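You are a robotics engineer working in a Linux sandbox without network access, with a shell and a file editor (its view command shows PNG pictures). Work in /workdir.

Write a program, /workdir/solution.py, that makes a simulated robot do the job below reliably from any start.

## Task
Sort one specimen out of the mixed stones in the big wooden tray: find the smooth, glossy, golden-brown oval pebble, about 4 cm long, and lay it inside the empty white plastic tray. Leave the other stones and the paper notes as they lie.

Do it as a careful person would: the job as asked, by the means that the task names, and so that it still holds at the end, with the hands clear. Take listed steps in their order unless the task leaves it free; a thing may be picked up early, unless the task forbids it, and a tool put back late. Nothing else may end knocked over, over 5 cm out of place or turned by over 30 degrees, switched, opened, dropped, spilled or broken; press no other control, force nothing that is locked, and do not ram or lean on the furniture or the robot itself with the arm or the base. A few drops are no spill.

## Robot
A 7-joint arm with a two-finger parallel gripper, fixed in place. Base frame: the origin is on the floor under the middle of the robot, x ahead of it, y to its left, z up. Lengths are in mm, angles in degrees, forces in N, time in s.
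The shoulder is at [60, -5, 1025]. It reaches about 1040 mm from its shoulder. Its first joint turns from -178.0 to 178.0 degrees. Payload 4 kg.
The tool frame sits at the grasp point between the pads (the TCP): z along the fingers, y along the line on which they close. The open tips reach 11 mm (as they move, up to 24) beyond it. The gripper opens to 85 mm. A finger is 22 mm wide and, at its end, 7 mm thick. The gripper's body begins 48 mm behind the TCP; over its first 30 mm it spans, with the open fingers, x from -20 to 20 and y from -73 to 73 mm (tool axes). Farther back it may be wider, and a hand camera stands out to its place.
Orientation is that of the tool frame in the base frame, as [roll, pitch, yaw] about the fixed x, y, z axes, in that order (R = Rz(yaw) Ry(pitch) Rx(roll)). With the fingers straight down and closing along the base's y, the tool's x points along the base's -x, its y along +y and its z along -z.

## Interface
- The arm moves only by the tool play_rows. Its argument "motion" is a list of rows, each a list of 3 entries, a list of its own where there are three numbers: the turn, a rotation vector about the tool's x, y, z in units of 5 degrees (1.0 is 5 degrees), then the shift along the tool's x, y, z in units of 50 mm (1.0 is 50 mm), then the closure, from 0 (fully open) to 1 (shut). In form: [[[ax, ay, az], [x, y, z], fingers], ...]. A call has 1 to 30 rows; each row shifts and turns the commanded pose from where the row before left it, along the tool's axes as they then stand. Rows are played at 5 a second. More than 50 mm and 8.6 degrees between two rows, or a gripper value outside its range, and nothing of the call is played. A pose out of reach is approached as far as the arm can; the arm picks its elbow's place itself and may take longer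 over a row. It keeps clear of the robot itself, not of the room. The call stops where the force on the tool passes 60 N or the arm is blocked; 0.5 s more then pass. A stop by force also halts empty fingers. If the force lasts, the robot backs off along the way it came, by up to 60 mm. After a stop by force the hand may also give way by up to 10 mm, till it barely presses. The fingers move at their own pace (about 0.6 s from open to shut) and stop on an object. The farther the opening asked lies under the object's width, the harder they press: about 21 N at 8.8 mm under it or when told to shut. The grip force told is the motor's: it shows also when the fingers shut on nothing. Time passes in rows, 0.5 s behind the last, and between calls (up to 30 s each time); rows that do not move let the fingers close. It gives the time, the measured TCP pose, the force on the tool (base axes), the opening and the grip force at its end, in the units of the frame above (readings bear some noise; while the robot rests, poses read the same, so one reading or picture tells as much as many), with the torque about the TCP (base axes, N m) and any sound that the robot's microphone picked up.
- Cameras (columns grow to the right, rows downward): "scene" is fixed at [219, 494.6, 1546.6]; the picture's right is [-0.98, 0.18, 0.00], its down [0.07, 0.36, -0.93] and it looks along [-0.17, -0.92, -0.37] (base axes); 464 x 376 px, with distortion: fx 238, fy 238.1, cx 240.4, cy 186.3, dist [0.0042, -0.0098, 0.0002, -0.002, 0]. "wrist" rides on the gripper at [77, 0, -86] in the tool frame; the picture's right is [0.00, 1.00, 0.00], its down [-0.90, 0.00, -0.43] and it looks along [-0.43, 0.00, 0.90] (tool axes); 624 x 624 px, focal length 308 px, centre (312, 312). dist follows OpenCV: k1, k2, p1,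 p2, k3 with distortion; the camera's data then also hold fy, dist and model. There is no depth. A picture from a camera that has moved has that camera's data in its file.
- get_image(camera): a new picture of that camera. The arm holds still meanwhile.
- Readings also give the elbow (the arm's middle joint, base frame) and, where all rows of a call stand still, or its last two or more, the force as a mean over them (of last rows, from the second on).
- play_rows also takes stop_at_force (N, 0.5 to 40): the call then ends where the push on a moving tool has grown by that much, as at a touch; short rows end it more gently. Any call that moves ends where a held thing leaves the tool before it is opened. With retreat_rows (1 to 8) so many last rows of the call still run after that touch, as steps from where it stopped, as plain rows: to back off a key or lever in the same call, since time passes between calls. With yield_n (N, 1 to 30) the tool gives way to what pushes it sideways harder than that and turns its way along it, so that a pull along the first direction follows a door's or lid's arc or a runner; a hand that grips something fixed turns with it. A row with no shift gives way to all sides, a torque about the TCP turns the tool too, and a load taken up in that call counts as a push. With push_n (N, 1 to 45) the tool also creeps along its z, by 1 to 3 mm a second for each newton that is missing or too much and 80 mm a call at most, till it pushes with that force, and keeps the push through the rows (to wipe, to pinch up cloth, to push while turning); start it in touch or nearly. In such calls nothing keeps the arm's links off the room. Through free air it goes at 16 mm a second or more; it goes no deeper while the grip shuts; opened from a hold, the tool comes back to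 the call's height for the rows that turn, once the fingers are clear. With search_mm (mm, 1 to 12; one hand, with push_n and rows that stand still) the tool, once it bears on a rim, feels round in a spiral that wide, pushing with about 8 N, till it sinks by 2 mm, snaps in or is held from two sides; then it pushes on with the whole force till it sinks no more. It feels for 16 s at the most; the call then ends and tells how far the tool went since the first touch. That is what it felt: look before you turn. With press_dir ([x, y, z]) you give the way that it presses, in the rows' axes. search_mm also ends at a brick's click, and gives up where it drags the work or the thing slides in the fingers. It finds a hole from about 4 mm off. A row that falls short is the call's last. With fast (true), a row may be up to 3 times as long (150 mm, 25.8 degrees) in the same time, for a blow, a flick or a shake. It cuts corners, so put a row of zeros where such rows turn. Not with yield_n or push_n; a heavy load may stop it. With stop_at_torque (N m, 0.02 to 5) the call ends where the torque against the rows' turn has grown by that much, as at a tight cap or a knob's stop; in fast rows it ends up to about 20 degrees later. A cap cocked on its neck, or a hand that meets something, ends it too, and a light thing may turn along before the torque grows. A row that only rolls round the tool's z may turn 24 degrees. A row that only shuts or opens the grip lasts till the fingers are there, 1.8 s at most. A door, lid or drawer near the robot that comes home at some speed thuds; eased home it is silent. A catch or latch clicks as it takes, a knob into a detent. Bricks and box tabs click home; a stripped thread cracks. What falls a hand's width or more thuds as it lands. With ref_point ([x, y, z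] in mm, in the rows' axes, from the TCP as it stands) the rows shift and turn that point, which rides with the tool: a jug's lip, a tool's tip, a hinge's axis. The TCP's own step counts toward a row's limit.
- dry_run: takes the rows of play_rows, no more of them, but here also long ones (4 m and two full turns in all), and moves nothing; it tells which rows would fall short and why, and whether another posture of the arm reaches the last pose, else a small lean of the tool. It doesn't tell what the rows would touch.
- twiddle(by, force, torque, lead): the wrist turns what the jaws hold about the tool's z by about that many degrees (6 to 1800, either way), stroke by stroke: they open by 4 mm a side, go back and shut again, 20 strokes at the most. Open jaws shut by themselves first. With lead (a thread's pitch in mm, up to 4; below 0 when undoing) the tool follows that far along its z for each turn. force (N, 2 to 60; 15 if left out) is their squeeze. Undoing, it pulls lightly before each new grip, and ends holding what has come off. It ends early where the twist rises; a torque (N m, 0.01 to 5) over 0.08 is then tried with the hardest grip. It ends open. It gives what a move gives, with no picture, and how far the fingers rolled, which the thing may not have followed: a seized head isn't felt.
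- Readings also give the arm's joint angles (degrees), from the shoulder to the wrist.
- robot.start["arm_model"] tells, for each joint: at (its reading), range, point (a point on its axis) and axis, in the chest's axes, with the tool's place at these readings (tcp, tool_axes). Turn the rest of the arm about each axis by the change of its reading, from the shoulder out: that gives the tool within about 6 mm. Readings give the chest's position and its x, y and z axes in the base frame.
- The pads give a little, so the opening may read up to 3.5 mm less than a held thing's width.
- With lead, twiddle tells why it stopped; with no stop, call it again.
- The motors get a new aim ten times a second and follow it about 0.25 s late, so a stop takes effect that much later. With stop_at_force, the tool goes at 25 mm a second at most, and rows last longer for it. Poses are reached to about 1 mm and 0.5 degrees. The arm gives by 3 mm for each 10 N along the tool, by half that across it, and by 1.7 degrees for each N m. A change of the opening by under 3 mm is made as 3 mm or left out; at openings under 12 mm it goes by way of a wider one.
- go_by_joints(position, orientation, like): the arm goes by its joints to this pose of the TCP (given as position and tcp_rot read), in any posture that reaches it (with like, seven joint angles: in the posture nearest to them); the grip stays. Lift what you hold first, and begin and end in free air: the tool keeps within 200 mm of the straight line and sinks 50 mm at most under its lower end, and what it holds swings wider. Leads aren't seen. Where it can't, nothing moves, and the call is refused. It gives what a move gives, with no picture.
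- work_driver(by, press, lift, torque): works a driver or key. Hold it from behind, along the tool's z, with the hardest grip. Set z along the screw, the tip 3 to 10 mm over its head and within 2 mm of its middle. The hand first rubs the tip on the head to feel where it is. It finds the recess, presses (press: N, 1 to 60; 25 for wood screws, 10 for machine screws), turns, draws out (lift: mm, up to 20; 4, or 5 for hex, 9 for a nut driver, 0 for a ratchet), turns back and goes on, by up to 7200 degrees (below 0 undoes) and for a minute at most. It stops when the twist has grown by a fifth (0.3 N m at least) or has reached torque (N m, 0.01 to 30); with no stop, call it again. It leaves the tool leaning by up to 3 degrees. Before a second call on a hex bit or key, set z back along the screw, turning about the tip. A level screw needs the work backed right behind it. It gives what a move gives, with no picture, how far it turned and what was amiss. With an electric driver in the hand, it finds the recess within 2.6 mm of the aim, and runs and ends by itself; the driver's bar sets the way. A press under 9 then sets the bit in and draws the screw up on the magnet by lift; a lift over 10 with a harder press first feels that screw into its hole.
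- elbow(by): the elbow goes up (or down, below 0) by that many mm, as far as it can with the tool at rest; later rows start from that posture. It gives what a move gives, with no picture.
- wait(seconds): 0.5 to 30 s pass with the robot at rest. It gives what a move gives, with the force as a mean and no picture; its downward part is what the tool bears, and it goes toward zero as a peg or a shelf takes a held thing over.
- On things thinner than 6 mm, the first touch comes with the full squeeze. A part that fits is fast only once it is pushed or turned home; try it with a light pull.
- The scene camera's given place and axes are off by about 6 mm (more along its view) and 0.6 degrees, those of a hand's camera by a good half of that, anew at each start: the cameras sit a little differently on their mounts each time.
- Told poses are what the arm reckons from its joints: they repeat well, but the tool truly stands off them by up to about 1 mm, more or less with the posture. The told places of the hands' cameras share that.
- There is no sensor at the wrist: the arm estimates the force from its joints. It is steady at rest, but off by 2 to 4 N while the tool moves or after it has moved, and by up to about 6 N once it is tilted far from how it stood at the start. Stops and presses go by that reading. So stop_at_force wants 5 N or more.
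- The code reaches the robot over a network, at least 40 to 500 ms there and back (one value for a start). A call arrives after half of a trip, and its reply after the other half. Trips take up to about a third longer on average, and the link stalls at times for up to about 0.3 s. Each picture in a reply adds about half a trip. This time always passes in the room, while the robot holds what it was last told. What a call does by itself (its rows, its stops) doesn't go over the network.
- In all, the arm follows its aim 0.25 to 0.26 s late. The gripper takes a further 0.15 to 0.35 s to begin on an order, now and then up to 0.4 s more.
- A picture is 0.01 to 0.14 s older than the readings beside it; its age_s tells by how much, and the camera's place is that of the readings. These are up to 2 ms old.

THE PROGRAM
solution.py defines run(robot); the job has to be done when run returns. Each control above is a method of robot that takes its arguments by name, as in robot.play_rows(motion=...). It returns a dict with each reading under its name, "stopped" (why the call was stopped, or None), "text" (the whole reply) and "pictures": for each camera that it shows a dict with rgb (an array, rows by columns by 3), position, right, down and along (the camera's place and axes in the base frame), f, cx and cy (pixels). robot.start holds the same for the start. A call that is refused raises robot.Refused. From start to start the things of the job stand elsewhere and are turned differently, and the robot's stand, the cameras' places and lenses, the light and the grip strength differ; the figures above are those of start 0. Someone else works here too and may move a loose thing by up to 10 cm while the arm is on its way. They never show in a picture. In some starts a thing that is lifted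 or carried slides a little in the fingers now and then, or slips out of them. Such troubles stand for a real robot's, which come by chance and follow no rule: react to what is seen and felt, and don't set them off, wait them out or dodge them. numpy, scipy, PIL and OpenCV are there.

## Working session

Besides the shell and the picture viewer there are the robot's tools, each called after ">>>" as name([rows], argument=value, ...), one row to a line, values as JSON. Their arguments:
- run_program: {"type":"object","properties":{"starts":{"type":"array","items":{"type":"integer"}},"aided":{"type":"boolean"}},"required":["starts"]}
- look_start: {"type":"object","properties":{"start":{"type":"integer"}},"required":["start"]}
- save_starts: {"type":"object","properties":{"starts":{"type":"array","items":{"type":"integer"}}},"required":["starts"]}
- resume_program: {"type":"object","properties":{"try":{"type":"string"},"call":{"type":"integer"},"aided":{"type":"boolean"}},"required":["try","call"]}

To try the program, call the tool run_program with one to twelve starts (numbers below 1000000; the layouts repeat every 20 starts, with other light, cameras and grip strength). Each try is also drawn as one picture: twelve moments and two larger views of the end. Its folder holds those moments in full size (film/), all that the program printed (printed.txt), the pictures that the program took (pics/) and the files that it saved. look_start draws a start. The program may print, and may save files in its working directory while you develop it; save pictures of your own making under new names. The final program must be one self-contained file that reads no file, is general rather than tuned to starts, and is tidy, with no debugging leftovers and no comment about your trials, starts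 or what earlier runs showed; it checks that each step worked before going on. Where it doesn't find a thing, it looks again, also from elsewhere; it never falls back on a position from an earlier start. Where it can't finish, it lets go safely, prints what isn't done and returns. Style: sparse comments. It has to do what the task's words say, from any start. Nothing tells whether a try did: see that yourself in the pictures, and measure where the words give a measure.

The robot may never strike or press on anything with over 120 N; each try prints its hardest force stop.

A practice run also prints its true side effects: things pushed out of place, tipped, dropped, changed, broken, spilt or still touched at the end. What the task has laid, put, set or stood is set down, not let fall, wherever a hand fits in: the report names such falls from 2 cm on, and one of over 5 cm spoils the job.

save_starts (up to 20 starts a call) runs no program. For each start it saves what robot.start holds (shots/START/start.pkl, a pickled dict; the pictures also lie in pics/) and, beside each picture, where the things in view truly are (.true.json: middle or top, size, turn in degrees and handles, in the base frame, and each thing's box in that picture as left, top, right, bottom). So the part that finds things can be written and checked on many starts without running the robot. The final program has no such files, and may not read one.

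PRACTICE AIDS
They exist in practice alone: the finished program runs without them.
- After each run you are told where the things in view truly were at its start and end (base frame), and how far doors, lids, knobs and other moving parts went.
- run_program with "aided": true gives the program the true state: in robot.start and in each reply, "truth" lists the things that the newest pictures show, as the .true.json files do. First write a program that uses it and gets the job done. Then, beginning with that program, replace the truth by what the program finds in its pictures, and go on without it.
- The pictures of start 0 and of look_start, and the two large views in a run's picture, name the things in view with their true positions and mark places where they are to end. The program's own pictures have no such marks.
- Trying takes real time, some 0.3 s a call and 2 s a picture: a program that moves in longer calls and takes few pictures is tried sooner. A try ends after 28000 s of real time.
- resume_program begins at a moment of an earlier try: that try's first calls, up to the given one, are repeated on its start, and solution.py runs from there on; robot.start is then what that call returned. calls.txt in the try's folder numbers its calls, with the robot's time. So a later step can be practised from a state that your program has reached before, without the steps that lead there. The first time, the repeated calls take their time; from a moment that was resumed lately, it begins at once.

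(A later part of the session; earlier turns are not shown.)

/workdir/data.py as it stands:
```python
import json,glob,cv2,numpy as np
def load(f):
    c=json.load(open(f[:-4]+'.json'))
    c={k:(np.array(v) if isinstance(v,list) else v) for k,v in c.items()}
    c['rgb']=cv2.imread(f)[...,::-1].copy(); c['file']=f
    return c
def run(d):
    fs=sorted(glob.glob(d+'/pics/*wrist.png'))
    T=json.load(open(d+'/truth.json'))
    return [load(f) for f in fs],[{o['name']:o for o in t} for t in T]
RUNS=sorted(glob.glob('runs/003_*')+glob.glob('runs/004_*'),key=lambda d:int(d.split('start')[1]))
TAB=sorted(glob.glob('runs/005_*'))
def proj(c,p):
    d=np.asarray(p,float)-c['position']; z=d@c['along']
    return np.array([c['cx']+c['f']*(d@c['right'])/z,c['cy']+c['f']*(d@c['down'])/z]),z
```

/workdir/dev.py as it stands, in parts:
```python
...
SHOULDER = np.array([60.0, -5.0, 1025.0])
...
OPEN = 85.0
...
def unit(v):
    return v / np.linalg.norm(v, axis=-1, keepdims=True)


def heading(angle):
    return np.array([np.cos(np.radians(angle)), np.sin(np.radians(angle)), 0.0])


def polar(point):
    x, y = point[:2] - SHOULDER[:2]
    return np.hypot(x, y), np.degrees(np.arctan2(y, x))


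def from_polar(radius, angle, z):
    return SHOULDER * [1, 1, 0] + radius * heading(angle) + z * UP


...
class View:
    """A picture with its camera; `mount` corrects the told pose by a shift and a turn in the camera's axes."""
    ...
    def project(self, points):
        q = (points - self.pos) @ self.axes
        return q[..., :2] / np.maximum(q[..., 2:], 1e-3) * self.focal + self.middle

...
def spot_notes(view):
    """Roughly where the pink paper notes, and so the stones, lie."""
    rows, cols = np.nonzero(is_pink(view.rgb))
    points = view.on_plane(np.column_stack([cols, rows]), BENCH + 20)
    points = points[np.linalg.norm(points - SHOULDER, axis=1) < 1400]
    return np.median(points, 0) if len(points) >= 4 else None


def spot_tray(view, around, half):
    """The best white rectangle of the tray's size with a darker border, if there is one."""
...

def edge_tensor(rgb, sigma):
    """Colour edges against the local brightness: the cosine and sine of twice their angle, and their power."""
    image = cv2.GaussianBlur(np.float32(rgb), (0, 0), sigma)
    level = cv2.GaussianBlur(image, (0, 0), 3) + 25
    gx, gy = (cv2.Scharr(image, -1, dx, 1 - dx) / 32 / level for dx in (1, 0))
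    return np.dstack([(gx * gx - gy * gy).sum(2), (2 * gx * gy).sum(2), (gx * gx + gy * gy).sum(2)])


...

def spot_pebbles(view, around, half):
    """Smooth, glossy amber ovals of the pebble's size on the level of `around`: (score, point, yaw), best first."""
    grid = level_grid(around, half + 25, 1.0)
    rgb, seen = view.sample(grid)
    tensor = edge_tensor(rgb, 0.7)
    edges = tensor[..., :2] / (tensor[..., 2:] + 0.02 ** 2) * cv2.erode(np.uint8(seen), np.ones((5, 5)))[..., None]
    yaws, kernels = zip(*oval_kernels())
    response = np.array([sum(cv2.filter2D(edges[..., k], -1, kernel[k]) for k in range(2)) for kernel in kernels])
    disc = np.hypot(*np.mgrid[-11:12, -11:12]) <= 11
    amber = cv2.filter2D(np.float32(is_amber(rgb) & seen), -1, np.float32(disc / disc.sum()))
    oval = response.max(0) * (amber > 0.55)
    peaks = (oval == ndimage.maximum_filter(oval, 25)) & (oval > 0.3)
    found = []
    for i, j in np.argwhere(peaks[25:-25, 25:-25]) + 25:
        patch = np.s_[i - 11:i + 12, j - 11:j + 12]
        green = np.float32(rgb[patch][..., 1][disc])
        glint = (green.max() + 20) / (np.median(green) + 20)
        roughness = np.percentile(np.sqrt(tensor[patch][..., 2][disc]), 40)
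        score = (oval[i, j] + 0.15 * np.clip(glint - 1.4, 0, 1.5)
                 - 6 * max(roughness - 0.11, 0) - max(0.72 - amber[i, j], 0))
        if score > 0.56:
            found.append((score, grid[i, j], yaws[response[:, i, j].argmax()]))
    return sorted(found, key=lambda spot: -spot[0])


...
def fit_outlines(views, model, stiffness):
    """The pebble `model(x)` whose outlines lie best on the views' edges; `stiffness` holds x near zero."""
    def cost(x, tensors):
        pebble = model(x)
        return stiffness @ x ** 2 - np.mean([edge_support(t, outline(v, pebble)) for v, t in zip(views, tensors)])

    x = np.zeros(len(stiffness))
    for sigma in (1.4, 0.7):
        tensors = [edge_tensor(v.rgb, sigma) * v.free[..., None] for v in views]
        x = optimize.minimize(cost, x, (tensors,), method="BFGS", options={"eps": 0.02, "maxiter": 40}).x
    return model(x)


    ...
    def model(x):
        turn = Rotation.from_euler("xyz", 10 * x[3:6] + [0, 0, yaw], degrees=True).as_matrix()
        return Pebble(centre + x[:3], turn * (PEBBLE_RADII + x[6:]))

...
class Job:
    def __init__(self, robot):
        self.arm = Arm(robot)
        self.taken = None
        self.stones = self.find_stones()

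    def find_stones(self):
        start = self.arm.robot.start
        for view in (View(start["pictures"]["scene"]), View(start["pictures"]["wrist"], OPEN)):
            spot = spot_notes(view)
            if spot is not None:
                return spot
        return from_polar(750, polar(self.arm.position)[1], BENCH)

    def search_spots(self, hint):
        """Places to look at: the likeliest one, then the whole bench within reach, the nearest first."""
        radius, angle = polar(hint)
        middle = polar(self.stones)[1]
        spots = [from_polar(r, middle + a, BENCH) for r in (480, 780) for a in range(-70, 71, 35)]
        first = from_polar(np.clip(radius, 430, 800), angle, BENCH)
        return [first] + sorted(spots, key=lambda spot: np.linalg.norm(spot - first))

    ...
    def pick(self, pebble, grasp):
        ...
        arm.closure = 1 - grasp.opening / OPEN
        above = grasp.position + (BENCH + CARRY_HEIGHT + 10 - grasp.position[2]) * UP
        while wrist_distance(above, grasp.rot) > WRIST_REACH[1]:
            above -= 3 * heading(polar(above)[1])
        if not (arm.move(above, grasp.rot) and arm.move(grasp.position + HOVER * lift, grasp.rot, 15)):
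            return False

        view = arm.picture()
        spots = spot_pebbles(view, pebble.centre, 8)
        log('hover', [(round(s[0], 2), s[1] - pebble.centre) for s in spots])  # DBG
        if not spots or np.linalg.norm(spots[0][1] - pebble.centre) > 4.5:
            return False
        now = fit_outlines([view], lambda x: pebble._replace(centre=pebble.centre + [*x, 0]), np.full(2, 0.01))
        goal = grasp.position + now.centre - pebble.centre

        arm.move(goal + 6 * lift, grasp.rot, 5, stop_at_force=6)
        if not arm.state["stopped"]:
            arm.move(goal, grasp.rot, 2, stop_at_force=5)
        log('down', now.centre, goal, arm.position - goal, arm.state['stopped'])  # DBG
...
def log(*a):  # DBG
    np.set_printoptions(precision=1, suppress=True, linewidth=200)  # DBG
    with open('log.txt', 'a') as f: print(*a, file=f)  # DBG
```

```bash
cd /workdir && python3 - <<'EOF'
s=open('dev.py').read()
s=s.replace("return v / np.linalg.norm(v, axis=-1, keepdims=True)","return v / np.maximum(np.linalg.norm(v, axis=-1, keepdims=True), 1e-9)")
s=s.replace("""        pebble = model(x)
        return stiffness""","""        pebble = model(np.clip(x, -9, 9))
        return stiffness""").replace("""options={"eps": 0.02, "maxiter": 40}).x
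    return model(x)""","""options={"eps": 0.02, "maxiter": 40}).x
    return model(np.clip(x, -9, 9))""")
old=s[s.index("        self.stones = self.find_stones()"):s.index("    def search_spots")]
s=s.replace(old,"""        self.workplace = spot_workplace(robot.start)

""")
s=s.replace("self.stones","self.workplace")
s=s.replace('''def edge_tensor(rgb, sigma):''','''def spot_workplace(start):
    """Where to look first: at the notes or else the white tray, as far as the first pictures show them."""
    views = View(start["pictures"]["scene"]), View(start["pictures"]["wrist"], OPEN)
    for view in views:
        if (notes := spot_notes(view)) is not None:
            return notes
    for view in views:
        if tray := spot_tray(view, SHOULDER, 470):
            return tray.centre
    return np.array(start["position"], float)


def edge_tensor(rgb, sigma):''')
open('dev.py','w').write(s)
EOF
cat > fault.py <<'EOF'


FAULT = "@@"
_run = run
class Faulty:
    def __init__(s, robot):
        s.r, s.start, s.held, s.done, s.n = robot, robot.start, False, False, 0
    def __getattr__(s, k): return getattr(s.r, k)
    def get_image(s, **k):
        o = s.r.get_image(**k)
        for t in o.get('truth') or []:
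            if t['name'] == 'tumbled carnelian': log('   truth', t.get('centre'))
        return o
    def play_rows(s, motion, **k):
        if s.held and not s.done and FAULT.startswith('slip'):
            s.n += 1
            _, call, share = FAULT.split()
            if s.n == int(call):
                s.done = True
                cut = max(1, int(len(motion) * float(share)))
                o = s.r.play_rows(motion=motion[:cut], **k)
                z = [0, 0, 0]
                s.r.play_rows(motion=[[z, z, 1 - (o['finger_gap'] + 8) / 85]])
                o = s.r.play_rows(motion=[[z, z, 1.0]])
                log('FAULT slip at', o['position'], o['finger_gap'])
                o['stopped'] = 'the held thing left the tool'
                return o
        o = s.r.play_rows(motion=motion, **k)
        s.held = motion[-1][2] == 1.0 and 17 < o['finger_gap'] < 43
        return o
def run(robot):
    f = Faulty(robot)
    if FAULT.startswith('shift'):
        _, dt, dp = FAULT.split()
        ft, fp, seen = Job.find_tray, Job.find_pebble, set()
        def find_tray(self, hint):
            t = ft(self, hint)
            if 't' not in seen:
                seen.add('t'); t = t._replace(centre=t.centre + float(dt) * heading(t.yaw * 7.3)); log('FAULT tray', t)
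            return t
        def find_pebble(self, hint):
            p, v = fp(self, hint)
            if 'p' not in seen:
                seen.add('p'); d = float(dp) * heading(p.centre[0] * 1000 % 360); p = p._replace(centre=p.centre + d); log('FAULT pebble', d)
                for x in v: x.pos = x.pos + d
            return p, v
        Job.find_tray, Job.find_pebble = find_tray, find_pebble
    _run(f)
EOF
cat > build.sh <<'EOF'
#!/bin/bash
cd /workdir
case "$1" in
 final) grep -v '# DBG' dev.py | python3 -c "import sys;print(sys.stdin.read().rstrip())" > solution.py;;
 dev) cp dev.py solution.py;;
 *) cat dev.py > solution.py; sed "s/@@/$1/" fault.py >> solution.py;;
esac
python3 -c "import ast;ast.parse(open('solution.py').read())"
EOF
chmod +x build.sh; ./build.sh "slip 1 0.5"; grep -n workplace dev.py
```

```text
229:def spot_workplace(start):
531:        self.workplace = spot_workplace(robot.start)
536:        middle = polar(self.workplace)[1]
697:        tray = self.find_tray(from_polar(460, polar(self.workplace)[1], BENCH))
698:        hint = self.workplace
```

>>> run_program(starts=[112,113,115], aided=true)

```text
start 112: the program ran to its end; ended at 92 s after 54 calls; force stops 0; side effects: none; picture: runs/009_start112/film.png
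truly, at the start (base frame, mm): tumbled carnelian middle [231.0, -774.0, 820.0], turned -180.0 degrees; wash tray top [1.0, -450.0, 804.0], turned -90.0 degrees
truly, at the end (base frame, mm): tumbled carnelian middle [0.0, -457.0, 815.0], turned -120.0 degrees; wash tray top [1.0, -450.0, 804.0], turned -90.0 degrees; white plastic tray middle [1.0, -450.0, 812.0], turned -90.0 degrees; big amethyst cluster middle [77.0, -662.0, 829.0], turned -180.0 degrees; bismuth crystal middle [156.0, -672.0, 816.0], turned 180.0 degrees; pale amethyst middle [59.0, -709.0, 829.0], turned 180.0 degrees; green bismuth note middle [170.0, -674.0, 808.0], its own corners [[193.0, -651.0, 809.0], [151.0, -646.0, 808.0], [143.0, -698.0, 808.0], [197.0, -696.0, 808.0]], 100% lying open; long dark amethyst middle [109.0, -705.0, 824.0], turned 180.0 degrees; porcelain streak plate middle [-120.0, -690.0, 803.0], turned 180.0 degrees
The pebble lies in the white tray.

start 113: the program ran to its end; ended at 91 s after 54 calls; force stops 0; side effects: none; picture: runs/009_start113/film.png
truly, at the start (base frame, mm): tumbled carnelian middle [281.0, -774.0, 820.0], turned -180.0 degrees; wash tray top [430.0, -447.0, 804.0], turned -80.0 degrees; white plastic tray middle [430.0, -447.0, 812.0], turned -80.0 degrees; red agate geode middle [355.0, -665.0, 819.0], turned 180.0 degrees; peach stilbite on basalt middle [282.0, -669.0, 820.0], turned 180.0 degrees; green stilbite note middle [284.0, -662.0, 808.0], its own corners [[314.0, -641.0, 808.0], [256.0, -639.0, 808.0], [266.0, -691.0, 808.0], [305.0, -688.0, 808.0]], 100% lying open; narrow geode half middle [382.0, -676.0, 817.0], turned 180.0 degrees; dark blue dyed geode half middle [449.0, -662.0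, 817.0], turned 180.0 degrees; small bismuth bar middle [199.0, -653.0, 812.0], turned 180.0 degrees
truly, at the end (base frame, mm): tumbled carnelian middle [429.0, -449.0, 814.0], turned -169.0 degrees; wash tray top [430.0, -447.0, 804.0], turned -80.0 degrees; white plastic tray middle [430.0, -447.0, 812.0], turned -80.0 degrees; red agate geode middle [355.0, -665.0, 819.0], turned 180.0 degrees; peach stilbite on basalt middle [282.0, -669.0, 820.0], turned 180.0 degrees; dark blue dyed geode half middle [449.0, -662.0, 817.0], turned 180.0 degrees; green stilbite note middle [284.0, -662.0, 808.0], its own corners [[314.0, -641.0, 808.0], [256.0, -639.0, 808.0], [266.0, -691.0, 808.0], [305.0, -688.0, 808.0]], 100% lying open; narrow geode half middle [382.0, -676.0, 817.0], turned 180.0 degrees; small bismuth bar middle [199.0, -653.0, 812.0], turned 180.0 degrees; pink geodes note middle [453.0, -676.0, 808.0], its own corners [[476.0, -646.0, 808.0], [427.0, -654.0, 808.0], [426.0, -697.0, 808.0], [476.0, -705.0, 808.0]], 100% lying open; green bismuth note middle [220.0, -674.0, 808.0], its own corners [[243.0, -651.0, 809.0], [201.0, -646.0, 808.0], [193.0, -698.0, 808.0], [247.0, -696.0, 808.0]], 100% lying open; bismuth crystal middle [206.0, -672.0, 816.0], turned 180.0 degrees; teal dyed geode half middle [472.0, -687.0, 817.0], turned 180.0 degrees; small grey geode half middle [419.0, -704.0, 816.0], turned 180.0 degrees; round desert rose middle [560.0, -655.0, 827.0], turned -180.0 degrees; wide pink geode half middle [381.0, -722.0, 822.0], turned 180.0 degrees
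The pebble lies in the white tray.

start 115: the program ran to its end; ended at 84 s after 54 calls; force stops 0; side effects: none; picture: runs/009_start115/film.png
truly, at the start (base frame, mm): tumbled carnelian middle [231.0, -774.0, 820.0], turned -180.0 degrees; wash tray top [146.0, -496.0, 804.0], turned -14.0 degrees
truly, at the end (base frame, mm): tumbled carnelian middle [146.0, -495.0, 815.0], turned -176.0 degrees; wash tray top [146.0, -496.0, 804.0], turned -14.0 degrees; white plastic tray middle [146.0, -496.0, 812.0], turned -14.0 degrees; big amethyst cluster middle [77.0, -662.0, 829.0], turned -180.0 degrees; bismuth crystal middle [156.0, -672.0, 816.0], turned 180.0 degrees; green bismuth note middle [170.0, -674.0, 808.0], its own corners [[193.0, -651.0, 809.0], [151.0, -646.0, 808.0], [143.0, -698.0, 808.0], [197.0, -696.0, 808.0]], 100% lying open; peach stilbite on basalt middle [232.0, -669.0, 820.0], turned 180.0 degrees; green stilbite note middle [234.0, -662.0, 808.0], its own corners [[264.0, -641.0, 808.0], [206.0, -639.0, 808.0], [216.0, -691.0, 808.0], [255.0, -688.0, 808.0]], 100% lying open; long dark amethyst middle [109.0, -705.0, 824.0], turned 180.0 degrees; pale amethyst middle [59.0, -709.0, 829.0], turned 180.0 degrees; alabaster slab middle [170.0, -709.0, 814.0], turned 180.0 degrees; red agate geode middle [305.0, -665.0, 819.0], turned 180.0 degrees; green magnesite note middle [181.0, -723.0, 808.0], its own corners [[202.0, -694.0, 809.0], [156.0, -700.0, 808.0], [148.0, -740.0, 808.0], [207.0, -750.0, 808.0]], 100% lying open; narrow geode half middle [332.0, -676.0, 817.0], turned 180.0 degrees; white magnesite slab middle [174.0, -733.0, 815.0], turned 180.0 degrees; blue agate slice middle [265.0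, -715.0, 811.0], turned 179.0 degrees
The pebble lies in the white tray.
```

```bash
cd /workdir && for d in runs/009_*; do echo == $d; uniq $d/log.txt | cut -c1-200; done
```

```text
== runs/009_start112
   truth [231.0, -774.0, 820.0]
measure [ 231.9 -773.3  817. ] [ 230.8 -774.   820.6] 0.3923081503168598 [1.1 1.1 1.1 1.1] (150, 0, 0, 0) [-1.7  0.6  2.6  0.4  0.1  0.2]
plan [ 231.  -773.8  820.8] {'cost': 2.9, 'turn': -7.5, 'lean': 15.0, 'roll': 3.0, 'side': 0.0, 'raised': 0.0, 'depth': 5.4, 'offx': 0.7, 'intr': -2.2, 'brush': 0.2, 'width': 36.7}
   truth [231.0, -774.0, 820.0]
hover [(np.float32(0.95), array([1., 0., 0.]))]
down [ 231.2 -773.4  820.8] [ 230.  -769.   837.3] [ 0.4  0.  -0.2] None
grip 36.8 27.5 36.71996214981521
FAULT slip at [230.1, -769.4, 854.6] 0.0
   truth [229.0, -778.0, 820.0]
measure [ 229.1 -779.4  817. ] [ 229.2 -777.5  821.5] 0.5289143993987991 [1.1 1.1 1.1 1.1] (60, 60, 60, 60) [-1.7  0.6  3.   0.4  0.   0.2]
plan [ 229.1 -777.5  821.3] {'cost': 2.6, 'turn': -37.5, 'lean': 21.0, 'roll': 0.0, 'side': 2.0, 'raised': 0.0, 'depth': 5.7, 'offx': 0.2, 'intr': -2.0, 'brush': 0.0, 'width': 29.0}
   truth [229.0, -778.0, 820.0]
hover [(np.float32(0.77), array([-1.,  1.,  0.]))]
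down [ 229.1 -777.2  821.3] [ 230.9 -773.5  837.7] [-0.2 -1.1  0.4] None
grip 29.6 28.6 28.960282869625807
   truth [16.0, -410.0, 901.0]
carry Tray(centre=array([  -2. , -450.3,  825. ]), yaw=90) Tray(centre=array([  -0. , -456.3,  825. ]), yaw=90) 29.3
   truth [0.0, -456.0, 854.0]
white 0.2390481341265549 1.0
set [   1.6 -453.1  832.7] [ 0.3 -0.8  1.8] stopped in row 7: the force on the tool changed by as much as was asked; the commanded pose now lies on the row's line, as far along as the tool got 29.3
   truth [0.0, -457.0, 815.0]
final Tray(centre=array([  -0. , -452.3,  825. ]), yaw=90) [(np.float32(1.0638094), array([  -0. , -457.3,  815.5]), 60), (np.float32(0.5893568), array([  33. , -341.3,  815.5]), 0)]
== runs/009_start113
   truth [281.0, -774.0, 820.0]
measure [ 277.3 -779.3  817. ] [ 281.5 -774.6  820.4] 0.4956265811142989 [1.1 1.1 1.1 1.1] (0, 0, 0, 0) [-0.5  0.8  3.6  0.1 -0.4 -0.2]
plan [ 281.6 -774.5  819.6] {'cost': 2.8, 'turn': 7.5, 'lean': 18.0, 'roll': 0.0, 'side': 0.0, 'raised': 0.0, 'depth': 6.1, 'offx': 2.6, 'intr': -2.1, 'brush': 0.2, 'width': 35.1}
   truth [281.0, -774.0, 820.0]
hover [(np.float32(0.82), array([0., 0., 0.]))]
down [ 281.8 -774.5  819.6] [ 279.7 -769.8  835.3] [-0.1  0.6 -0.2] None
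grip 35.7 32.9 35.07263501315941
FAULT slip at [280.2, -769.3, 855.8] 0.0
   truth [277.0, -729.0, 818.0]
measure [ 278.2 -731.3  817. ] [ 278.7 -730.4  821.5] 0.5334435492360577 [1. 1. 1. 1.] (30, 0, 30, 30) [-1.   0.8  2.7  0.1 -0.4 -0.2]
plan [ 278.5 -730.4  820.3] {'cost': 3.1, 'turn': 30.0, 'lean': 12.0, 'roll': 0.0, 'side': 2.0, 'raised': 0.0, 'depth': 7.1, 'offx': 2.7, 'intr': -1.0, 'brush': 0.1, 'width': 35.3}
   truth [277.0, -729.0, 818.0]
hover [(np.float32(0.59), array([ 4., -1.,  0.]))]
down [ 278.4 -730.2  820.3] [ 277.5 -729.4  835.6] [0.3 0.2 0.4] None
grip 34.8 32.7 35.271702938315606
   truth [390.0, -420.0, 901.0]
carry Tray(centre=array([ 423.6, -451.2,  825. ]), yaw=102) Tray(centre=array([ 429.6, -449.2,  825. ]), yaw=102) 34.8
   truth [429.0, -449.0, 853.0]
white 0.33098972417522987 1.0
set [ 428.9 -448.3  831.3] [-0.1 -0.2  0.8] stopped in row 7: the force on the tool changed by as much as was asked; the commanded pose now lies on the row's line, as far along as the tool got 34.8
   truth [429.0, -449.0, 814.0]
final Tray(centre=array([ 433.6, -449.2,  825. ]), yaw=102) [(np.float32(1.172477), array([ 430.6, -450.2,  815.5]), 0)]
== runs/009_start115
   truth [231.0, -774.0, 820.0]
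measure [ 231.2 -778.   817. ] [ 230.4 -774.8  818.1] 0.47931795684296585 [1.1 1.1 1.1 1.1] (0, 0, 0, 0) [ 1.7  3.6 -5.2 -0.3 -0.1  0. ]
plan [ 230.3 -774.3  818.3] {'cost': 2.6, 'turn': 0.0, 'lean': 15.0, 'roll': 0.0, 'side': 0.0, 'raised': 0.0, 'depth': 6.3, 'offx': 1.5, 'intr': -2.2, 'brush': 0.4, 'width': 36.1}
   truth [231.0, -774.0, 820.0]
hover [(np.float32(0.97), array([0., 0., 0.]))]
down [ 230.1 -773.9  818.3] [ 229.2 -769.9  833.6] [ 0.8 -0.  -0. ] None
grip 36.3 35.4 36.10889330785748
FAULT slip at [229.8, -769.5, 853.6] 0.0
   truth [226.0, -785.0, 820.0]
measure [ 225.8 -786.5  817. ] [ 225.4 -785.5  819.4] 0.4241924202469564 [1.1 1.1 1.1 1.1] (0, 0, 0, 0) [ 1.7  3.6 -5.8 -0.3 -0.   0.1]
plan [ 225.2 -785.6  819.3] {'cost': 2.4, 'turn': -7.5, 'lean': 18.0, 'roll': 0.0, 'side': 2.0, 'raised': 0.0, 'depth': 6.0, 'offx': 0.3, 'intr': -2.2, 'brush': 0.0, 'width': 36.5}
   truth [226.0, -785.0, 820.0]
hover [(np.float32(0.92), array([0., 0., 0.]))]
down [ 225.3 -785.2  819.3] [ 225.1 -782.3  834.8] [ 0.5  0.5 -0.4] None
grip 37.3 35.0 36.45066147521584
   truth [143.0, -454.0, 904.0]
carry Tray(centre=array([ 147.3, -498.1,  825. ]), yaw=168) Tray(centre=array([ 145.3, -496.1,  825. ]), yaw=168) 37.3
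   truth [146.0, -497.0, 855.0]
white 0.2568956192536506 1.0
set [ 145.4 -493.6  831.8] [-0.1  0.6 -0.2] stopped in row 8: the force on the tool changed by as much as was asked; the commanded pose now lies on the row's line, as far along as the tool got 37.3
   truth [146.0, -495.0, 815.0]
final Tray(centre=array([ 145.3, -496.1,  825. ]), yaw=168) [(np.float32(1.1710275), array([ 145.3, -496.1,  815.5]), 0), (np.float32(0.572796), array([ 215.3, -428.1,  815.5]), 0)]
```

```bash
cd /workdir && python3 - <<'EOF'
s=open('dev.py').read()
s=s.replace("def spot_pebbles(view, around, half):","def spot_pebbles(view, around, half, least=0.56):").replace("if score > 0.56:","if score > least:")
s=s.replace("spots = spot_pebbles(view, pebble.centre, 8)","spots = spot_pebbles(view, pebble.centre, 8, least=0.42)").replace("spots[0][1] - pebble.centre) > 4.5","spots[0][1] - pebble.centre) > 5.5")
open('dev.py','w').write(s)
EOF
./build.sh "slip 3 0.55"
```

```text
(no output)
```

>>> run_program(starts=[114,116,117,118], aided=true)

```text
start 114: the program ran to its end; ended at 156 s after 74 calls; force stops 0; side effects: none; picture: runs/010_start114/film.png
truly, at the start (base frame, mm): tumbled carnelian middle [331.0, -774.0, 820.0], turned -180.0 degrees; wash tray top [411.0, -443.0, 804.0], turned 155.0 degrees; white plastic tray middle [411.0, -443.0, 812.0], turned 155.0 degrees; peach stilbite on basalt middle [332.0, -669.0, 820.0], turned 180.0 degrees; green stilbite note middle [334.0, -662.0, 808.0], its own corners [[364.0, -641.0, 808.0], [306.0, -639.0, 808.0], [316.0, -691.0, 808.0], [355.0, -688.0, 808.0]], 100% lying open; big amethyst cluster middle [177.0, -662.0, 829.0], turned -180.0 degrees; bismuth crystal middle [256.0, -672.0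, 816.0], turned 180.0 degrees; green bismuth note middle [270.0, -674.0, 808.0], its own corners [[293.0, -651.0, 809.0], [251.0, -646.0, 808.0], [243.0, -698.0, 808.0], [297.0, -696.0, 808.0]], 100% lying open; red agate geode middle [405.0, -665.0, 819.0], turned 180.0 degrees; narrow geode half middle [432.0, -676.0, 817.0], turned 180.0 degrees; long dark amethyst middle [209.0, -705.0, 824.0], turned 180.0 degrees; alabaster slab middle [270.0, -709.0, 814.0], turned 180.0 degrees; pale amethyst middle [159.0, -709.0, 829.0], turned 180.0 degrees; green magnesite note middle [281.0, -723.0, 808.0], its own corners [[302.0, -694.0, 809.0], [256.0, -700.0, 808.0], [248.0, -740.0, 808.0], [307.0, -750.0, 808.0]], 100% lying open; blue agate slice middle [365.0, -715.0, 811.0], turned 180.0 degrees; dark blue dyed geode half middle [499.0, -662.0, 817.0], turned 180.0 degrees
truly, at the end (base frame, mm): tumbled carnelian middle [412.0, -442.0, 814.0], turned -122.0 degrees; wash tray top [411.0, -443.0, 804.0], turned 155.0 degrees; white plastic tray middle [411.0, -443.0, 812.0], turned 155.0 degrees; peach stilbite on basalt middle [332.0, -669.0, 820.0], turned 180.0 degrees; green stilbite note middle [334.0, -662.0, 808.0], its own corners [[364.0, -641.0, 808.0], [306.0, -639.0, 808.0], [316.0, -691.0, 808.0], [355.0, -688.0, 808.0]], 100% lying open; red agate geode middle [405.0, -665.0, 819.0], turned 180.0 degrees; green bismuth note middle [270.0, -674.0, 808.0], its own corners [[293.0, -651.0, 809.0], [251.0, -646.0, 808.0], [243.0, -698.0, 808.0], [297.0, -696.0, 808.0]], 100% lying open; bismuth crystal middle [256.0, -672.0, 816.0], turned 180.0 degrees; narrow geode half middle [432.0, -676.0, 817.0], turned 180.0 degrees; big amethyst cluster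 middle [177.0, -662.0, 829.0], turned -180.0 degrees; dark blue dyed geode half middle [499.0, -662.0, 817.0], turned 180.0 degrees; alabaster slab middle [270.0, -709.0, 814.0], turned 180.0 degrees; blue agate slice middle [365.0, -715.0, 811.0], turned 180.0 degrees; pink geodes note middle [503.0, -676.0, 808.0], its own corners [[526.0, -646.0, 808.0], [477.0, -654.0, 808.0], [476.0, -697.0, 808.0], [526.0, -705.0, 808.0]], 100% lying open; long dark amethyst middle [209.0, -705.0, 824.0], turned 180.0 degrees; small grey geode half middle [469.0, -704.0, 816.0], turned 180.0 degrees
The pebble lies in the white tray.

start 116: the program ran to its end; ended at 196 s after 94 calls; force stops 0; side effects: none; picture: runs/010_start116/film.png
truly, at the start (base frame, mm): tumbled carnelian middle [331.0, -673.0, 820.0], turned -180.0 degrees; wash tray top [172.0, -391.0, 804.0], turned 77.0 degrees; steel pin magnet middle [-140.0, -590.0, 813.0], turned -180.0 degrees; porcelain streak plate middle [-20.0, -590.0, 803.0], turned -180.0 degrees; white plastic tray middle [172.0, -391.0, 812.0], turned 77.0 degrees; nail brush middle [-360.0, -560.0, 817.0], turned -170.0 degrees; big amethyst cluster middle [177.0, -562.0, 829.0], turned -180.0 degrees; pale amethyst middle [159.0, -609.0, 829.0], turned 180.0 degrees
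truly, at the end (base frame, mm): tumbled carnelian middle [244.0, -556.0, 818.0], turned -108.0 degrees; big amethyst cluster middle [177.0, -562.0, 829.0], turned 180.0 degrees; small bismuth bar middle [267.0, -562.0, 812.0], turned 152.0 degrees; bismuth crystal middle [261.0, -582.0, 816.0], turned -176.0 degrees; green bismuth note middle [270.0, -575.0, 808.0], its own corners [[294.0, -552.0, 809.0], [252.0, -546.0, 808.0], [243.0, -598.0, 808.0], [297.0, -597.0, 808.0]], 100% lying open; long dark amethyst middle [209.0, -605.0, 824.0], turned 180.0 degrees; alabaster slab middle [270.0, -609.0, 814.0], turned -180.0 degrees; pink amethyst note middle [179.0, -601.0, 808.0], its own corners [[201.0, -576.0, 808.0], [152.0, -583.0, 808.0], [157.0, -622.0, 808.0], [199.0, -627.0, 808.0]], 100% lying open; pale amethyst middle [159.0, -609.0, 829.0], turned 180.0 degrees; peach stilbite on basalt middle [332.0, -568.0, 820.0], turned -180.0 degrees; green stilbite note middle [334.0, -562.0, 808.0], its own corners [[364.0, -540.0, 808.0], [306.0, -539.0, 808.0], [317.0, -591.0, 808.0], [355.0, -588.0, 808.0]], 100% lying open; green magnesite note middle [281.0, -623.0, 808.0], its own corners [[303.0, -593.0, 809.0], [256.0, -600.0, 808.0], [248.0, -640.0, 808.0], [307.0, -649.0, 808.0]], 100% lying open; white magnesite slab middle [275.0, -633.0, 815.0], turned -180.0 degrees; small dark amethyst middle [151.0, -633.0, 819.0], turned 180.0 degrees; white plastic tray middle [172.0, -391.0, 812.0], turned 77.0 degrees; long pink dolomite middle [244.0, -668.0, 816.0], turned 180.0 degrees
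Not done, the pebble is not known to lie in the white tray: the pebble could not be taken and carried safely

start 117: the program ran to its end; ended at 158 s after 99 calls; force stops 0; side effects: none; picture: runs/010_start117/film.png
truly, at the start (base frame, mm): tumbled carnelian middle [331.0, -774.0, 820.0], turned -180.0 degrees; wash tray top [472.0, -436.0, 804.0], turned -88.0 degrees; white plastic tray middle [472.0, -436.0, 812.0], turned -88.0 degrees
truly, at the end (base frame, mm): tumbled carnelian middle [-123.0, -521.0, 811.0], turned -167.0 degrees; wash tray top [472.0, -436.0, 804.0], turned -88.0 degrees; steel pin magnet middle [-140.0, -690.0, 813.0], turned 180.0 degrees; porcelain streak plate middle [-20.0, -690.0, 803.0], turned 180.0 degrees; nail brush middle [-360.0, -660.0, 817.0], turned -170.0 degrees; pale amethyst middle [159.0, -709.0, 829.0], turned 180.0 degrees; long dark amethyst middle [209.0, -705.0, 824.0], turned 180.0 degrees; microfibre cloth middle [-501.0, -480.0, 803.0], its own corners [[-332.0, -315.0, 803.0], [-655.0, -313.0, 804.0], [-664.0, -636.0, 803.0], [-341.0, -638.0, 805.0]], 100% lying open; grey and purple jasper middle [171.0, -769.0, 822.0], turned 180.0 degrees
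Not done, the pebble is not known to lie in the white tray: the pebble could not be taken and carried safely

start 118: the program ran to its end; ended at 102 s after 64 calls; force stops 0; side effects: none; picture: runs/010_start118/film.png
truly, at the start (base frame, mm): tumbled carnelian middle [231.0, -673.0, 820.0], turned -180.0 degrees; wash tray top [57.0, -399.0, 804.0], turned -166.0 degrees; white plastic tray middle [57.0, -399.0, 812.0], turned -166.0 degrees; big amethyst cluster middle [77.0, -562.0, 829.0], turned -180.0 degrees; porcelain streak plate middle [-120.0, -590.0, 803.0], turned -180.0 degrees; pale amethyst middle [59.0, -609.0, 829.0], turned 180.0 degrees; small bismuth bar middle [149.0, -553.0, 812.0], turned -180.0 degrees; long dark amethyst middle [109.0, -605.0, 824.0], turned -180.0 degrees; small dark amethyst middle [51.0, -633.0, 818.0], turned 180.0 degrees; bismuth crystal middle [156.0, -572.0, 816.0], turned 180.0 degrees; steel pin magnet middle [-240.0, -590.0, 813.0], turned -180.0 degrees; green bismuth note middle [170.0, -574.0, 808.0], its own corners [[193.0, -551.0, 809.0], [151.0, -546.0, 808.0], [143.0, -598.0, 808.0], [198.0, -596.0, 808.0]], 100% lying open; grey and purple jasper middle [72.0, -669.0, 822.0], turned 180.0 degrees
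truly, at the end (base frame, mm): tumbled carnelian middle [55.0, -396.0, 814.0], turned 179.0 degrees; wash tray top [57.0, -399.0, 804.0], turned -166.0 degrees; white plastic tray middle [57.0, -399.0, 812.0], turned -166.0 degrees; big amethyst cluster middle [77.0, -563.0, 829.0], turned 179.0 degrees; small bismuth bar middle [149.0, -553.0, 812.0], turned -180.0 degrees; bismuth crystal middle [156.0, -572.0, 816.0], turned 180.0 degrees; green bismuth note middle [170.0, -574.0, 808.0], its own corners [[193.0, -551.0, 809.0], [151.0, -546.0, 808.0], [143.0, -598.0, 808.0], [198.0, -596.0, 808.0]], 100% lying open; pale amethyst middle [59.0, -609.0, 829.0], turned 180.0 degrees; long dark amethyst middle [109.0, -605.0, 824.0], turned -180.0 degrees; peach stilbite on basalt middle [232.0, -568.0, 820.0], turned -180.0 degrees; green stilbite note middle [234.0, -562.0, 808.0], its own corners [[264.0, -540.0, 808.0], [206.0, -539.0, 808.0], [217.0, -591.0, 808.0], [255.0, -588.0, 808.0]], 100% lying open; alabaster slab middle [170.0, -609.0, 814.0], turned 180.0 degrees; small dark amethyst middle [51.0, -633.0, 819.0], turned 180.0 degrees; green magnesite note middle [181.0, -623.0, 808.0], its own corners [[203.0, -593.0, 809.0], [156.0, -600.0, 808.0], [148.0, -640.0, 808.0], [207.0, -649.0, 808.0]], 100% lying open; porcelain streak plate middle [-120.0, -590.0, 803.0], turned -180.0 degrees; white magnesite slab middle [175.0, -633.0, 815.0], turned 180.0 degrees
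The pebble lies in the white tray.
```

```bash
cd /workdir && for d in runs/010_*; do echo == $d; uniq $d/log.txt | sed -n '/FAULT/,$p' | cut -c1-180; done
```

```text
== runs/010_start114
FAULT slip at [386.6, -571.0, 920.2] 0.0
   truth [-326.0, -615.0, 810.0]
measure [-322.7 -613.3  817. ] [-324.3 -615.7  813.7] 0.8726774264435583 [0.9 0.9 0.9 0.9] (60, 60, 60, 60) [ 4.2  0.  -2.9  0.6 -0.3  0.1]
plan [-325.  -616.1  811.3] {'cost': 1.9, 'turn': 0.0, 'lean': 6.0, 'roll': -3.0, 'side': 0.0, 'raised': 0.0, 'depth': 6.4, 'offx': 1.2, 'intr': -0.9, 'brush': 0.0, 'width': 31.0}
   truth [-326.0, -615.0, 810.0]
hover [(np.float32(0.74), array([0., 1., 0.]))]
down [-326.  -616.3  811.3] [-324.4 -615.4  827.3] [ 0.5 -0.5  1. ] None
grip 30.3 43.0 30.997285418707825
   truth [426.0, -393.0, 901.0]
carry Tray(centre=array([ 401.6, -433.6,  825. ]), yaw=156) Tray(centre=array([ 411.6, -443.6,  825. ]), yaw=156) 29.9
   truth [412.0, -443.0, 854.0]
white 0.3931855056787453 1.0
set [ 413.7 -443.3  832.9] [-0.1  0.6 -0.1] stopped in row 8: the force on the tool changed by as much as was asked; the commanded pose now lies on the row's line, as far along as 
   truth [412.0, -442.0, 814.0]
final Tray(centre=array([ 411.6, -443.6,  825. ]), yaw=156) [(np.float32(1.1620162), array([ 412.6, -443.6,  815.5]), 60)]
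== runs/010_start116
FAULT slip at [207.5, -526.3, 919.7] 0.0
   truth [244.0, -556.0, 818.0]
measure [ 241.5 -564.3  817. ] [ 246.4 -556.6  823.2] 1.1979434324181817 [0.8 0.9 0.9 0.9] (60, 60, 90, 60) [ 1.6  2.6 -4.4 -0.   0.   0.3]
plan [ 246.3 -557.   821.2] None
   truth [244.0, -556.0, 818.0]
measure [ 248.3 -560.   817. ] [ 246.4 -556.2  824. ] 1.482999973500062 [0.7 0.9 0.9 0.9] (60, 60, 60, 60) [ 1.6  3.1 -4.9  0.   0.   0.3]
plan [ 246.3 -556.1  820.9] None
   truth [244.0, -556.0, 818.0]
measure [ 246.3 -559.1  817. ] [ 245.9 -556.1  822.9] 1.084321191991359 [0.8 0.9 0.9 0.9] (60, 60, 60, 60) [ 1.7  3.1 -5.3  0.   0.   0.3]
plan [ 246.  -556.3  820.9] None
   truth [244.0, -556.0, 818.0]
measure [ 248.  -560.3  817. ] [ 246.2 -556.1  820.6] 0.8276699507063798 [0.7 0.8 0.8 0.9] (60, 60, 60, 60) [ 1.7  3.4 -5.5  0.   0.   0.3]
plan [ 246.  -556.4  820.4] None
   truth [244.0, -556.0, 818.0]
measure [ 247.  -559.4  817. ] [ 245.9 -556.2  822.1] 1.8130045399195112 [0.7 0.9 0.9 0.9] (60, 60, 60, 60) [ 1.8  3.3 -5.3  0.   0.   0.3]
plan [ 245.7 -556.5  820.4] None
== runs/010_start117
FAULT slip at [33.9, -564.1, 918.2] 0.0
   truth [-123.0, -521.0, 811.0]
measure [-122.1 -517.1  817. ] [-121.1 -522.3  805.9] 4.981563590642094 [0.7 0.8 0.8 0.8] (150, 0, 150, 30) [-0.7  0.5  8.5  0.1  0.4  0.2]
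   truth [-123.0, -521.0, 811.0]
measure [-124.1 -518.1  817. ] [-119.2 -525.4  793.8] 1.4518550971149682 [0.8 0.8 0.8 0.8] (150, 0, 150, 150) [-1.1  0.1  8.6  0.   0.4  0.1]
plan [-119.  -526.1  793.7] None
   truth [-123.0, -521.0, 811.0]
measure [-118.  -521.1  817. ] [-119.4 -526.2  790.5] 0.6035927540568713 [0.8 0.8 0.8 0.7] (150, 0, 150, 150) [-1.  -0.2  9.2  0.1  0.4  0.1]
plan [-118.7 -526.9  790.8] None
   truth [-123.0, -521.0, 811.0]
measure [-117.7 -520.9  817. ] [-120.2 -526.   790.9] 0.6689825920384437 [0.8 0.8 0.8 0.8] (150, 0, 150, 150) [-0.3  0.1  9.6  0.1  0.4  0.1]
plan [-119.5 -526.7  790.7] None
   truth [-123.0, -521.0, 811.0]
measure [-117.5 -520.7  817. ] [-119.2 -523.8  807.8] 0.8321757540459589 [0.8 0.8 0.8 0.8] (150, 150, 150, 150) [-0.5 -0.2  9.6  0.1  0.4  0. ]
plan [-119.2 -523.4  807.9] {'cost': 2.2, 'turn': 67.5, 'lean': -3.0, 'roll': 0.0, 'side': 0.0, 'raised': 3.0, 'depth': 5.5, 'offx': 0.9, 'intr': -1.3, 'brush': 0.0, 'width': 30.7}
   truth [-123.0, -521.0, 811.0]
hover [(np.float32(0.91), array([-4.,  5.,  0.]))]
   truth [-123.0, -521.0, 811.0]
measure [-119.5 -518.6  817. ] [-120.  -524.8  796.3] 0.7419098880677758 [0.8 0.8 0.8 0.8] (150, 0, 150, 150) [-0.1  0.5  9.6  0.1  0.4  0. ]
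plan [-119.6 -525.2  795.8] None
== runs/010_start118
FAULT slip at [97.2, -548.3, 919.7] 0.0
   truth [95.0, -543.0, 856.0]
measure [  97.2 -560.3  817. ] [  96.8 -543.4  859.2] 0.7320577241271822 [0.9 0.9 0.9 0.9] (0, 0, 0, 0) [ 2.1 -0.5  8.8 -0.4 -0.3  0. ]
   truth [95.0, -543.0, 856.0]
measure [  96.8 -543.4  859.2] [  94.8 -543.4  859.2] 2.3767606710912217e-13 [0.9 1.  1.  0.9] (0, 0, 0, 0) [ 2.2 -0.6  9.3 -0.5 -0.3  0. ]
plan [  94.7 -543.9  858.7] {'cost': 8.9, 'turn': 0.0, 'lean': -12.0, 'roll': 3.0, 'side': 4.0, 'raised': 1.5, 'depth': 3.0, 'offx': 0.4, 'intr': 0.3, 'brush': 0.0, 'width': 36.2}
   truth [95.0, -543.0, 856.0]
hover [(np.float32(0.83), array([ 1., -1.,  0.]))]
down [  94.8 -544.2  858.7] [  94.3 -552.1  876.5] [-0.1 -0.2  0.4] None
grip 37.1 31.7 36.1858177522544
   truth [56.0, -355.0, 900.0]
carry Tray(centre=array([  58.2, -401.8,  825. ]), yaw=12) Tray(centre=array([  64.2, -411.8,  825. ]), yaw=24) 37.1
   truth [64.0, -411.0, 853.0]
white 0.5532720389399676 1.0
set [  63.7 -419.8  833.5] [ 0.1 -0.6  6. ] stopped in row 5: the force on the tool changed by as much as was asked; the commanded pose now lies on the row's line, as far along as 
   truth [55.0, -396.0, 814.0]
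final Tray(centre=array([  56.2, -399.8,  825. ]), yaw=12) [(np.float32(1.169526), array([  56.2, -396.8,  815.5]), 0)]
```

```bash
cd /workdir && ls runs/010_start117/pics | head -8; head -30 runs/010_start117/calls.txt | tr '\n' ';'; cat > t10.py <<'EOF'
from dev import *
import data,glob
np.set_printoptions(precision=1,suppress=True,linewidth=200)
fs=sorted(glob.glob('runs/010_start117/pics/*wrist.png'))
ims=[]
for f in fs[:2]:
    v=View(data.load(f),85)
    t=spot_tray(v,from_polar(460,-78,800),450); print(f,t)
    im=v.rgb.copy()
    if t:
        c=[t.centre+a*100*heading(t.yaw)+b*75*heading(t.yaw+90) for a,b in [(1,1),(1,-1),(-1,-1),(-1,1)]]
        cv2.polylines(im,[np.int32(v.project(np.array(c)))],True,(0,255,0),1)
    ims.append(im)
cv2.imwrite('v/m.png',np.hstack(ims)[...,::-1])
EOF
python3 t10.py
```

```text
000_scene.json
000_scene.png
000_wrist.json
000_wrist.png
002_wrist.json
002_wrist.png
005_wrist.json
005_wrist.png
1 3.6 s play_rows;2 3.7 s get_image;3 7.5 s play_rows;4 7.5 s get_image;5 10.7 s play_rows;6 10.8 s get_image;7 12.7 s play_rows;8 12.8 s get_image;9 15.4 s play_rows;10 15.5 s get_image;11 17.2 s play_rows;12 17.3 s get_image;13 23.4 s play_rows;14 24.6 s play_rows;15 24.7 s get_image;16 27.1 s play_rows;17 28.4 s play_rows;18 30.1 s play_rows;19 31.5 s play_rows;20 32.8 s play_rows;21 36.6 s play_rows;22 38.1 s play_rows;23 39.5 s play_rows;24 41.1 s play_rows;25 44.6 s wait;26 46.8 s play_rows;27 46.9 s get_image;28 50.5 s play_rows;29 50.6 s get_image;30 53.3 s play_rows;runs/010_start117/pics/000_wrist.png Tray(centre=array([ 467.6, -442.9,  825. ]), yaw=90)
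runs/010_start117/pics/002_wrist.png Tray(centre=array([ 475.6, -438.9,  825. ]), yaw=96)
```

View /workdir/v/m.png

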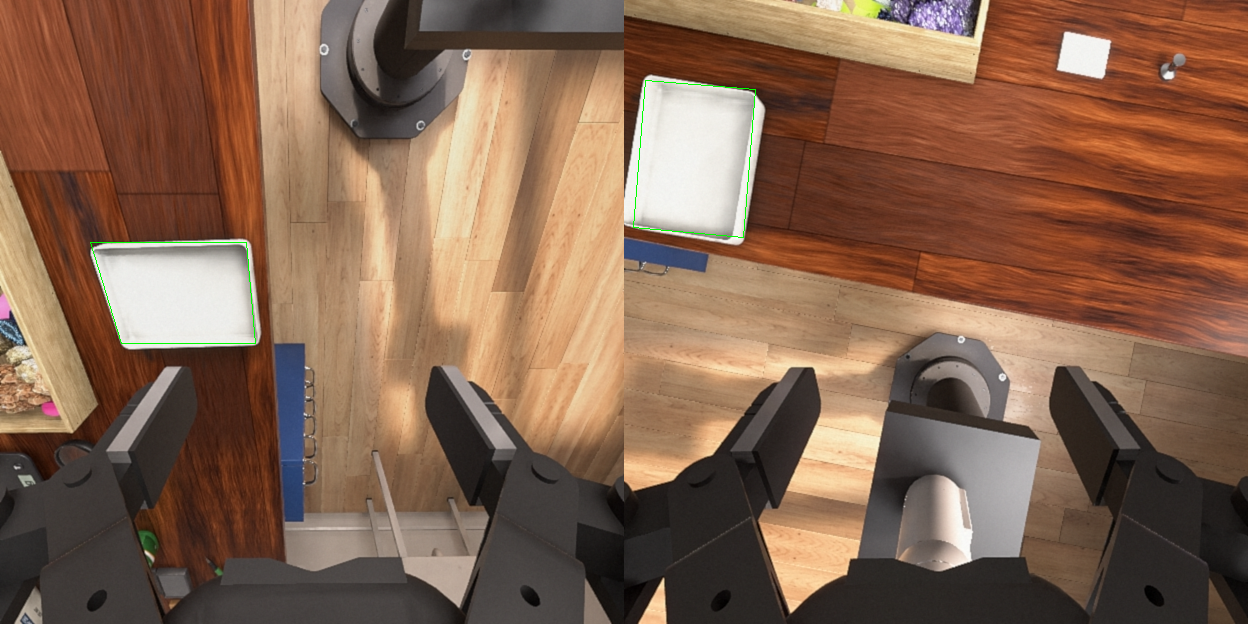

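```bash
cd /workdir && cat > t10.py <<'EOF'
from dev import *
import data,glob
np.set_printoptions(precision=1,suppress=True,linewidth=200)
d='runs/010_start117/pics/'
st=dict(pictures=dict(scene=data.load(d+'000_scene.png'),wrist=data.load(d+'000_wrist.png')),position=[0,0,0])
w=spot_workplace(st); print(w,polar(w))
v=View(data.load(d+'002_wrist.png'),85); print(v.pos, polar(v.pos))
print(spot_tray(v,from_polar(460,polar(w)[1],800),450))
EOF
python3 t10.py; head -12 runs/010_start117/log.txt | cut -c1-200; sed -n 19,24p runs/010_start117/calls.txt; ls runs/010_start117
```

```text
[  261.3 -1070.8   820. ] (np.float64(1084.6263412966457), np.float64(-79.30414105917319))
[ 115.9 -298.9 1240.5] (np.float64(299.1688820716486), np.float64(-79.23093203203527))
Tray(centre=array([-14.6, -77. , 825. ]), yaw=0)
   truth [331.0, -774.0, 820.0]
   truth [331.0, -774.0, 820.0]
   truth [331.0, -774.0, 820.0]
   truth [331.0, -774.0, 820.0]
   truth [331.0, -774.0, 820.0]
   truth [331.0, -774.0, 820.0]
measure [ 339.5 -776.1  817. ] [ 331.3 -772.3  821.1] 0.4001794162783547 [1.1 1.1 1.1 1.1] (0, 0, 0, 0) [-1.2  0.4  7.   0.1  0.5  0.1]
plan [ 331.4 -772.2  821. ] {'cost': 2.9, 'turn': 0.0, 'lean': 21.0, 'roll': 0.0, 'side': 0.0, 'raised': 0.0, 'depth': 5.5, 'offx': 2.0, 'intr': -1.9, 'brush': 0.2, 'width': 35.4}
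   truth [331.0, -774.0, 820.0]
hover [(np.float32(0.83), array([ 1., -1.,  0.]))]
down [ 331.4 -772.9  821. ] [ 329.4 -767.2  836.7] [-0.4 -0.2  0.6] None
grip 35.9 24.8 35.37586928421743
19 31.5 s play_rows
20 32.8 s play_rows
21 36.6 s play_rows
22 38.1 s play_rows
23 39.5 s play_rows
24 41.1 s play_rows
calls.txt
film
film.png
log.txt
pics
printed.txt
solution.py
```

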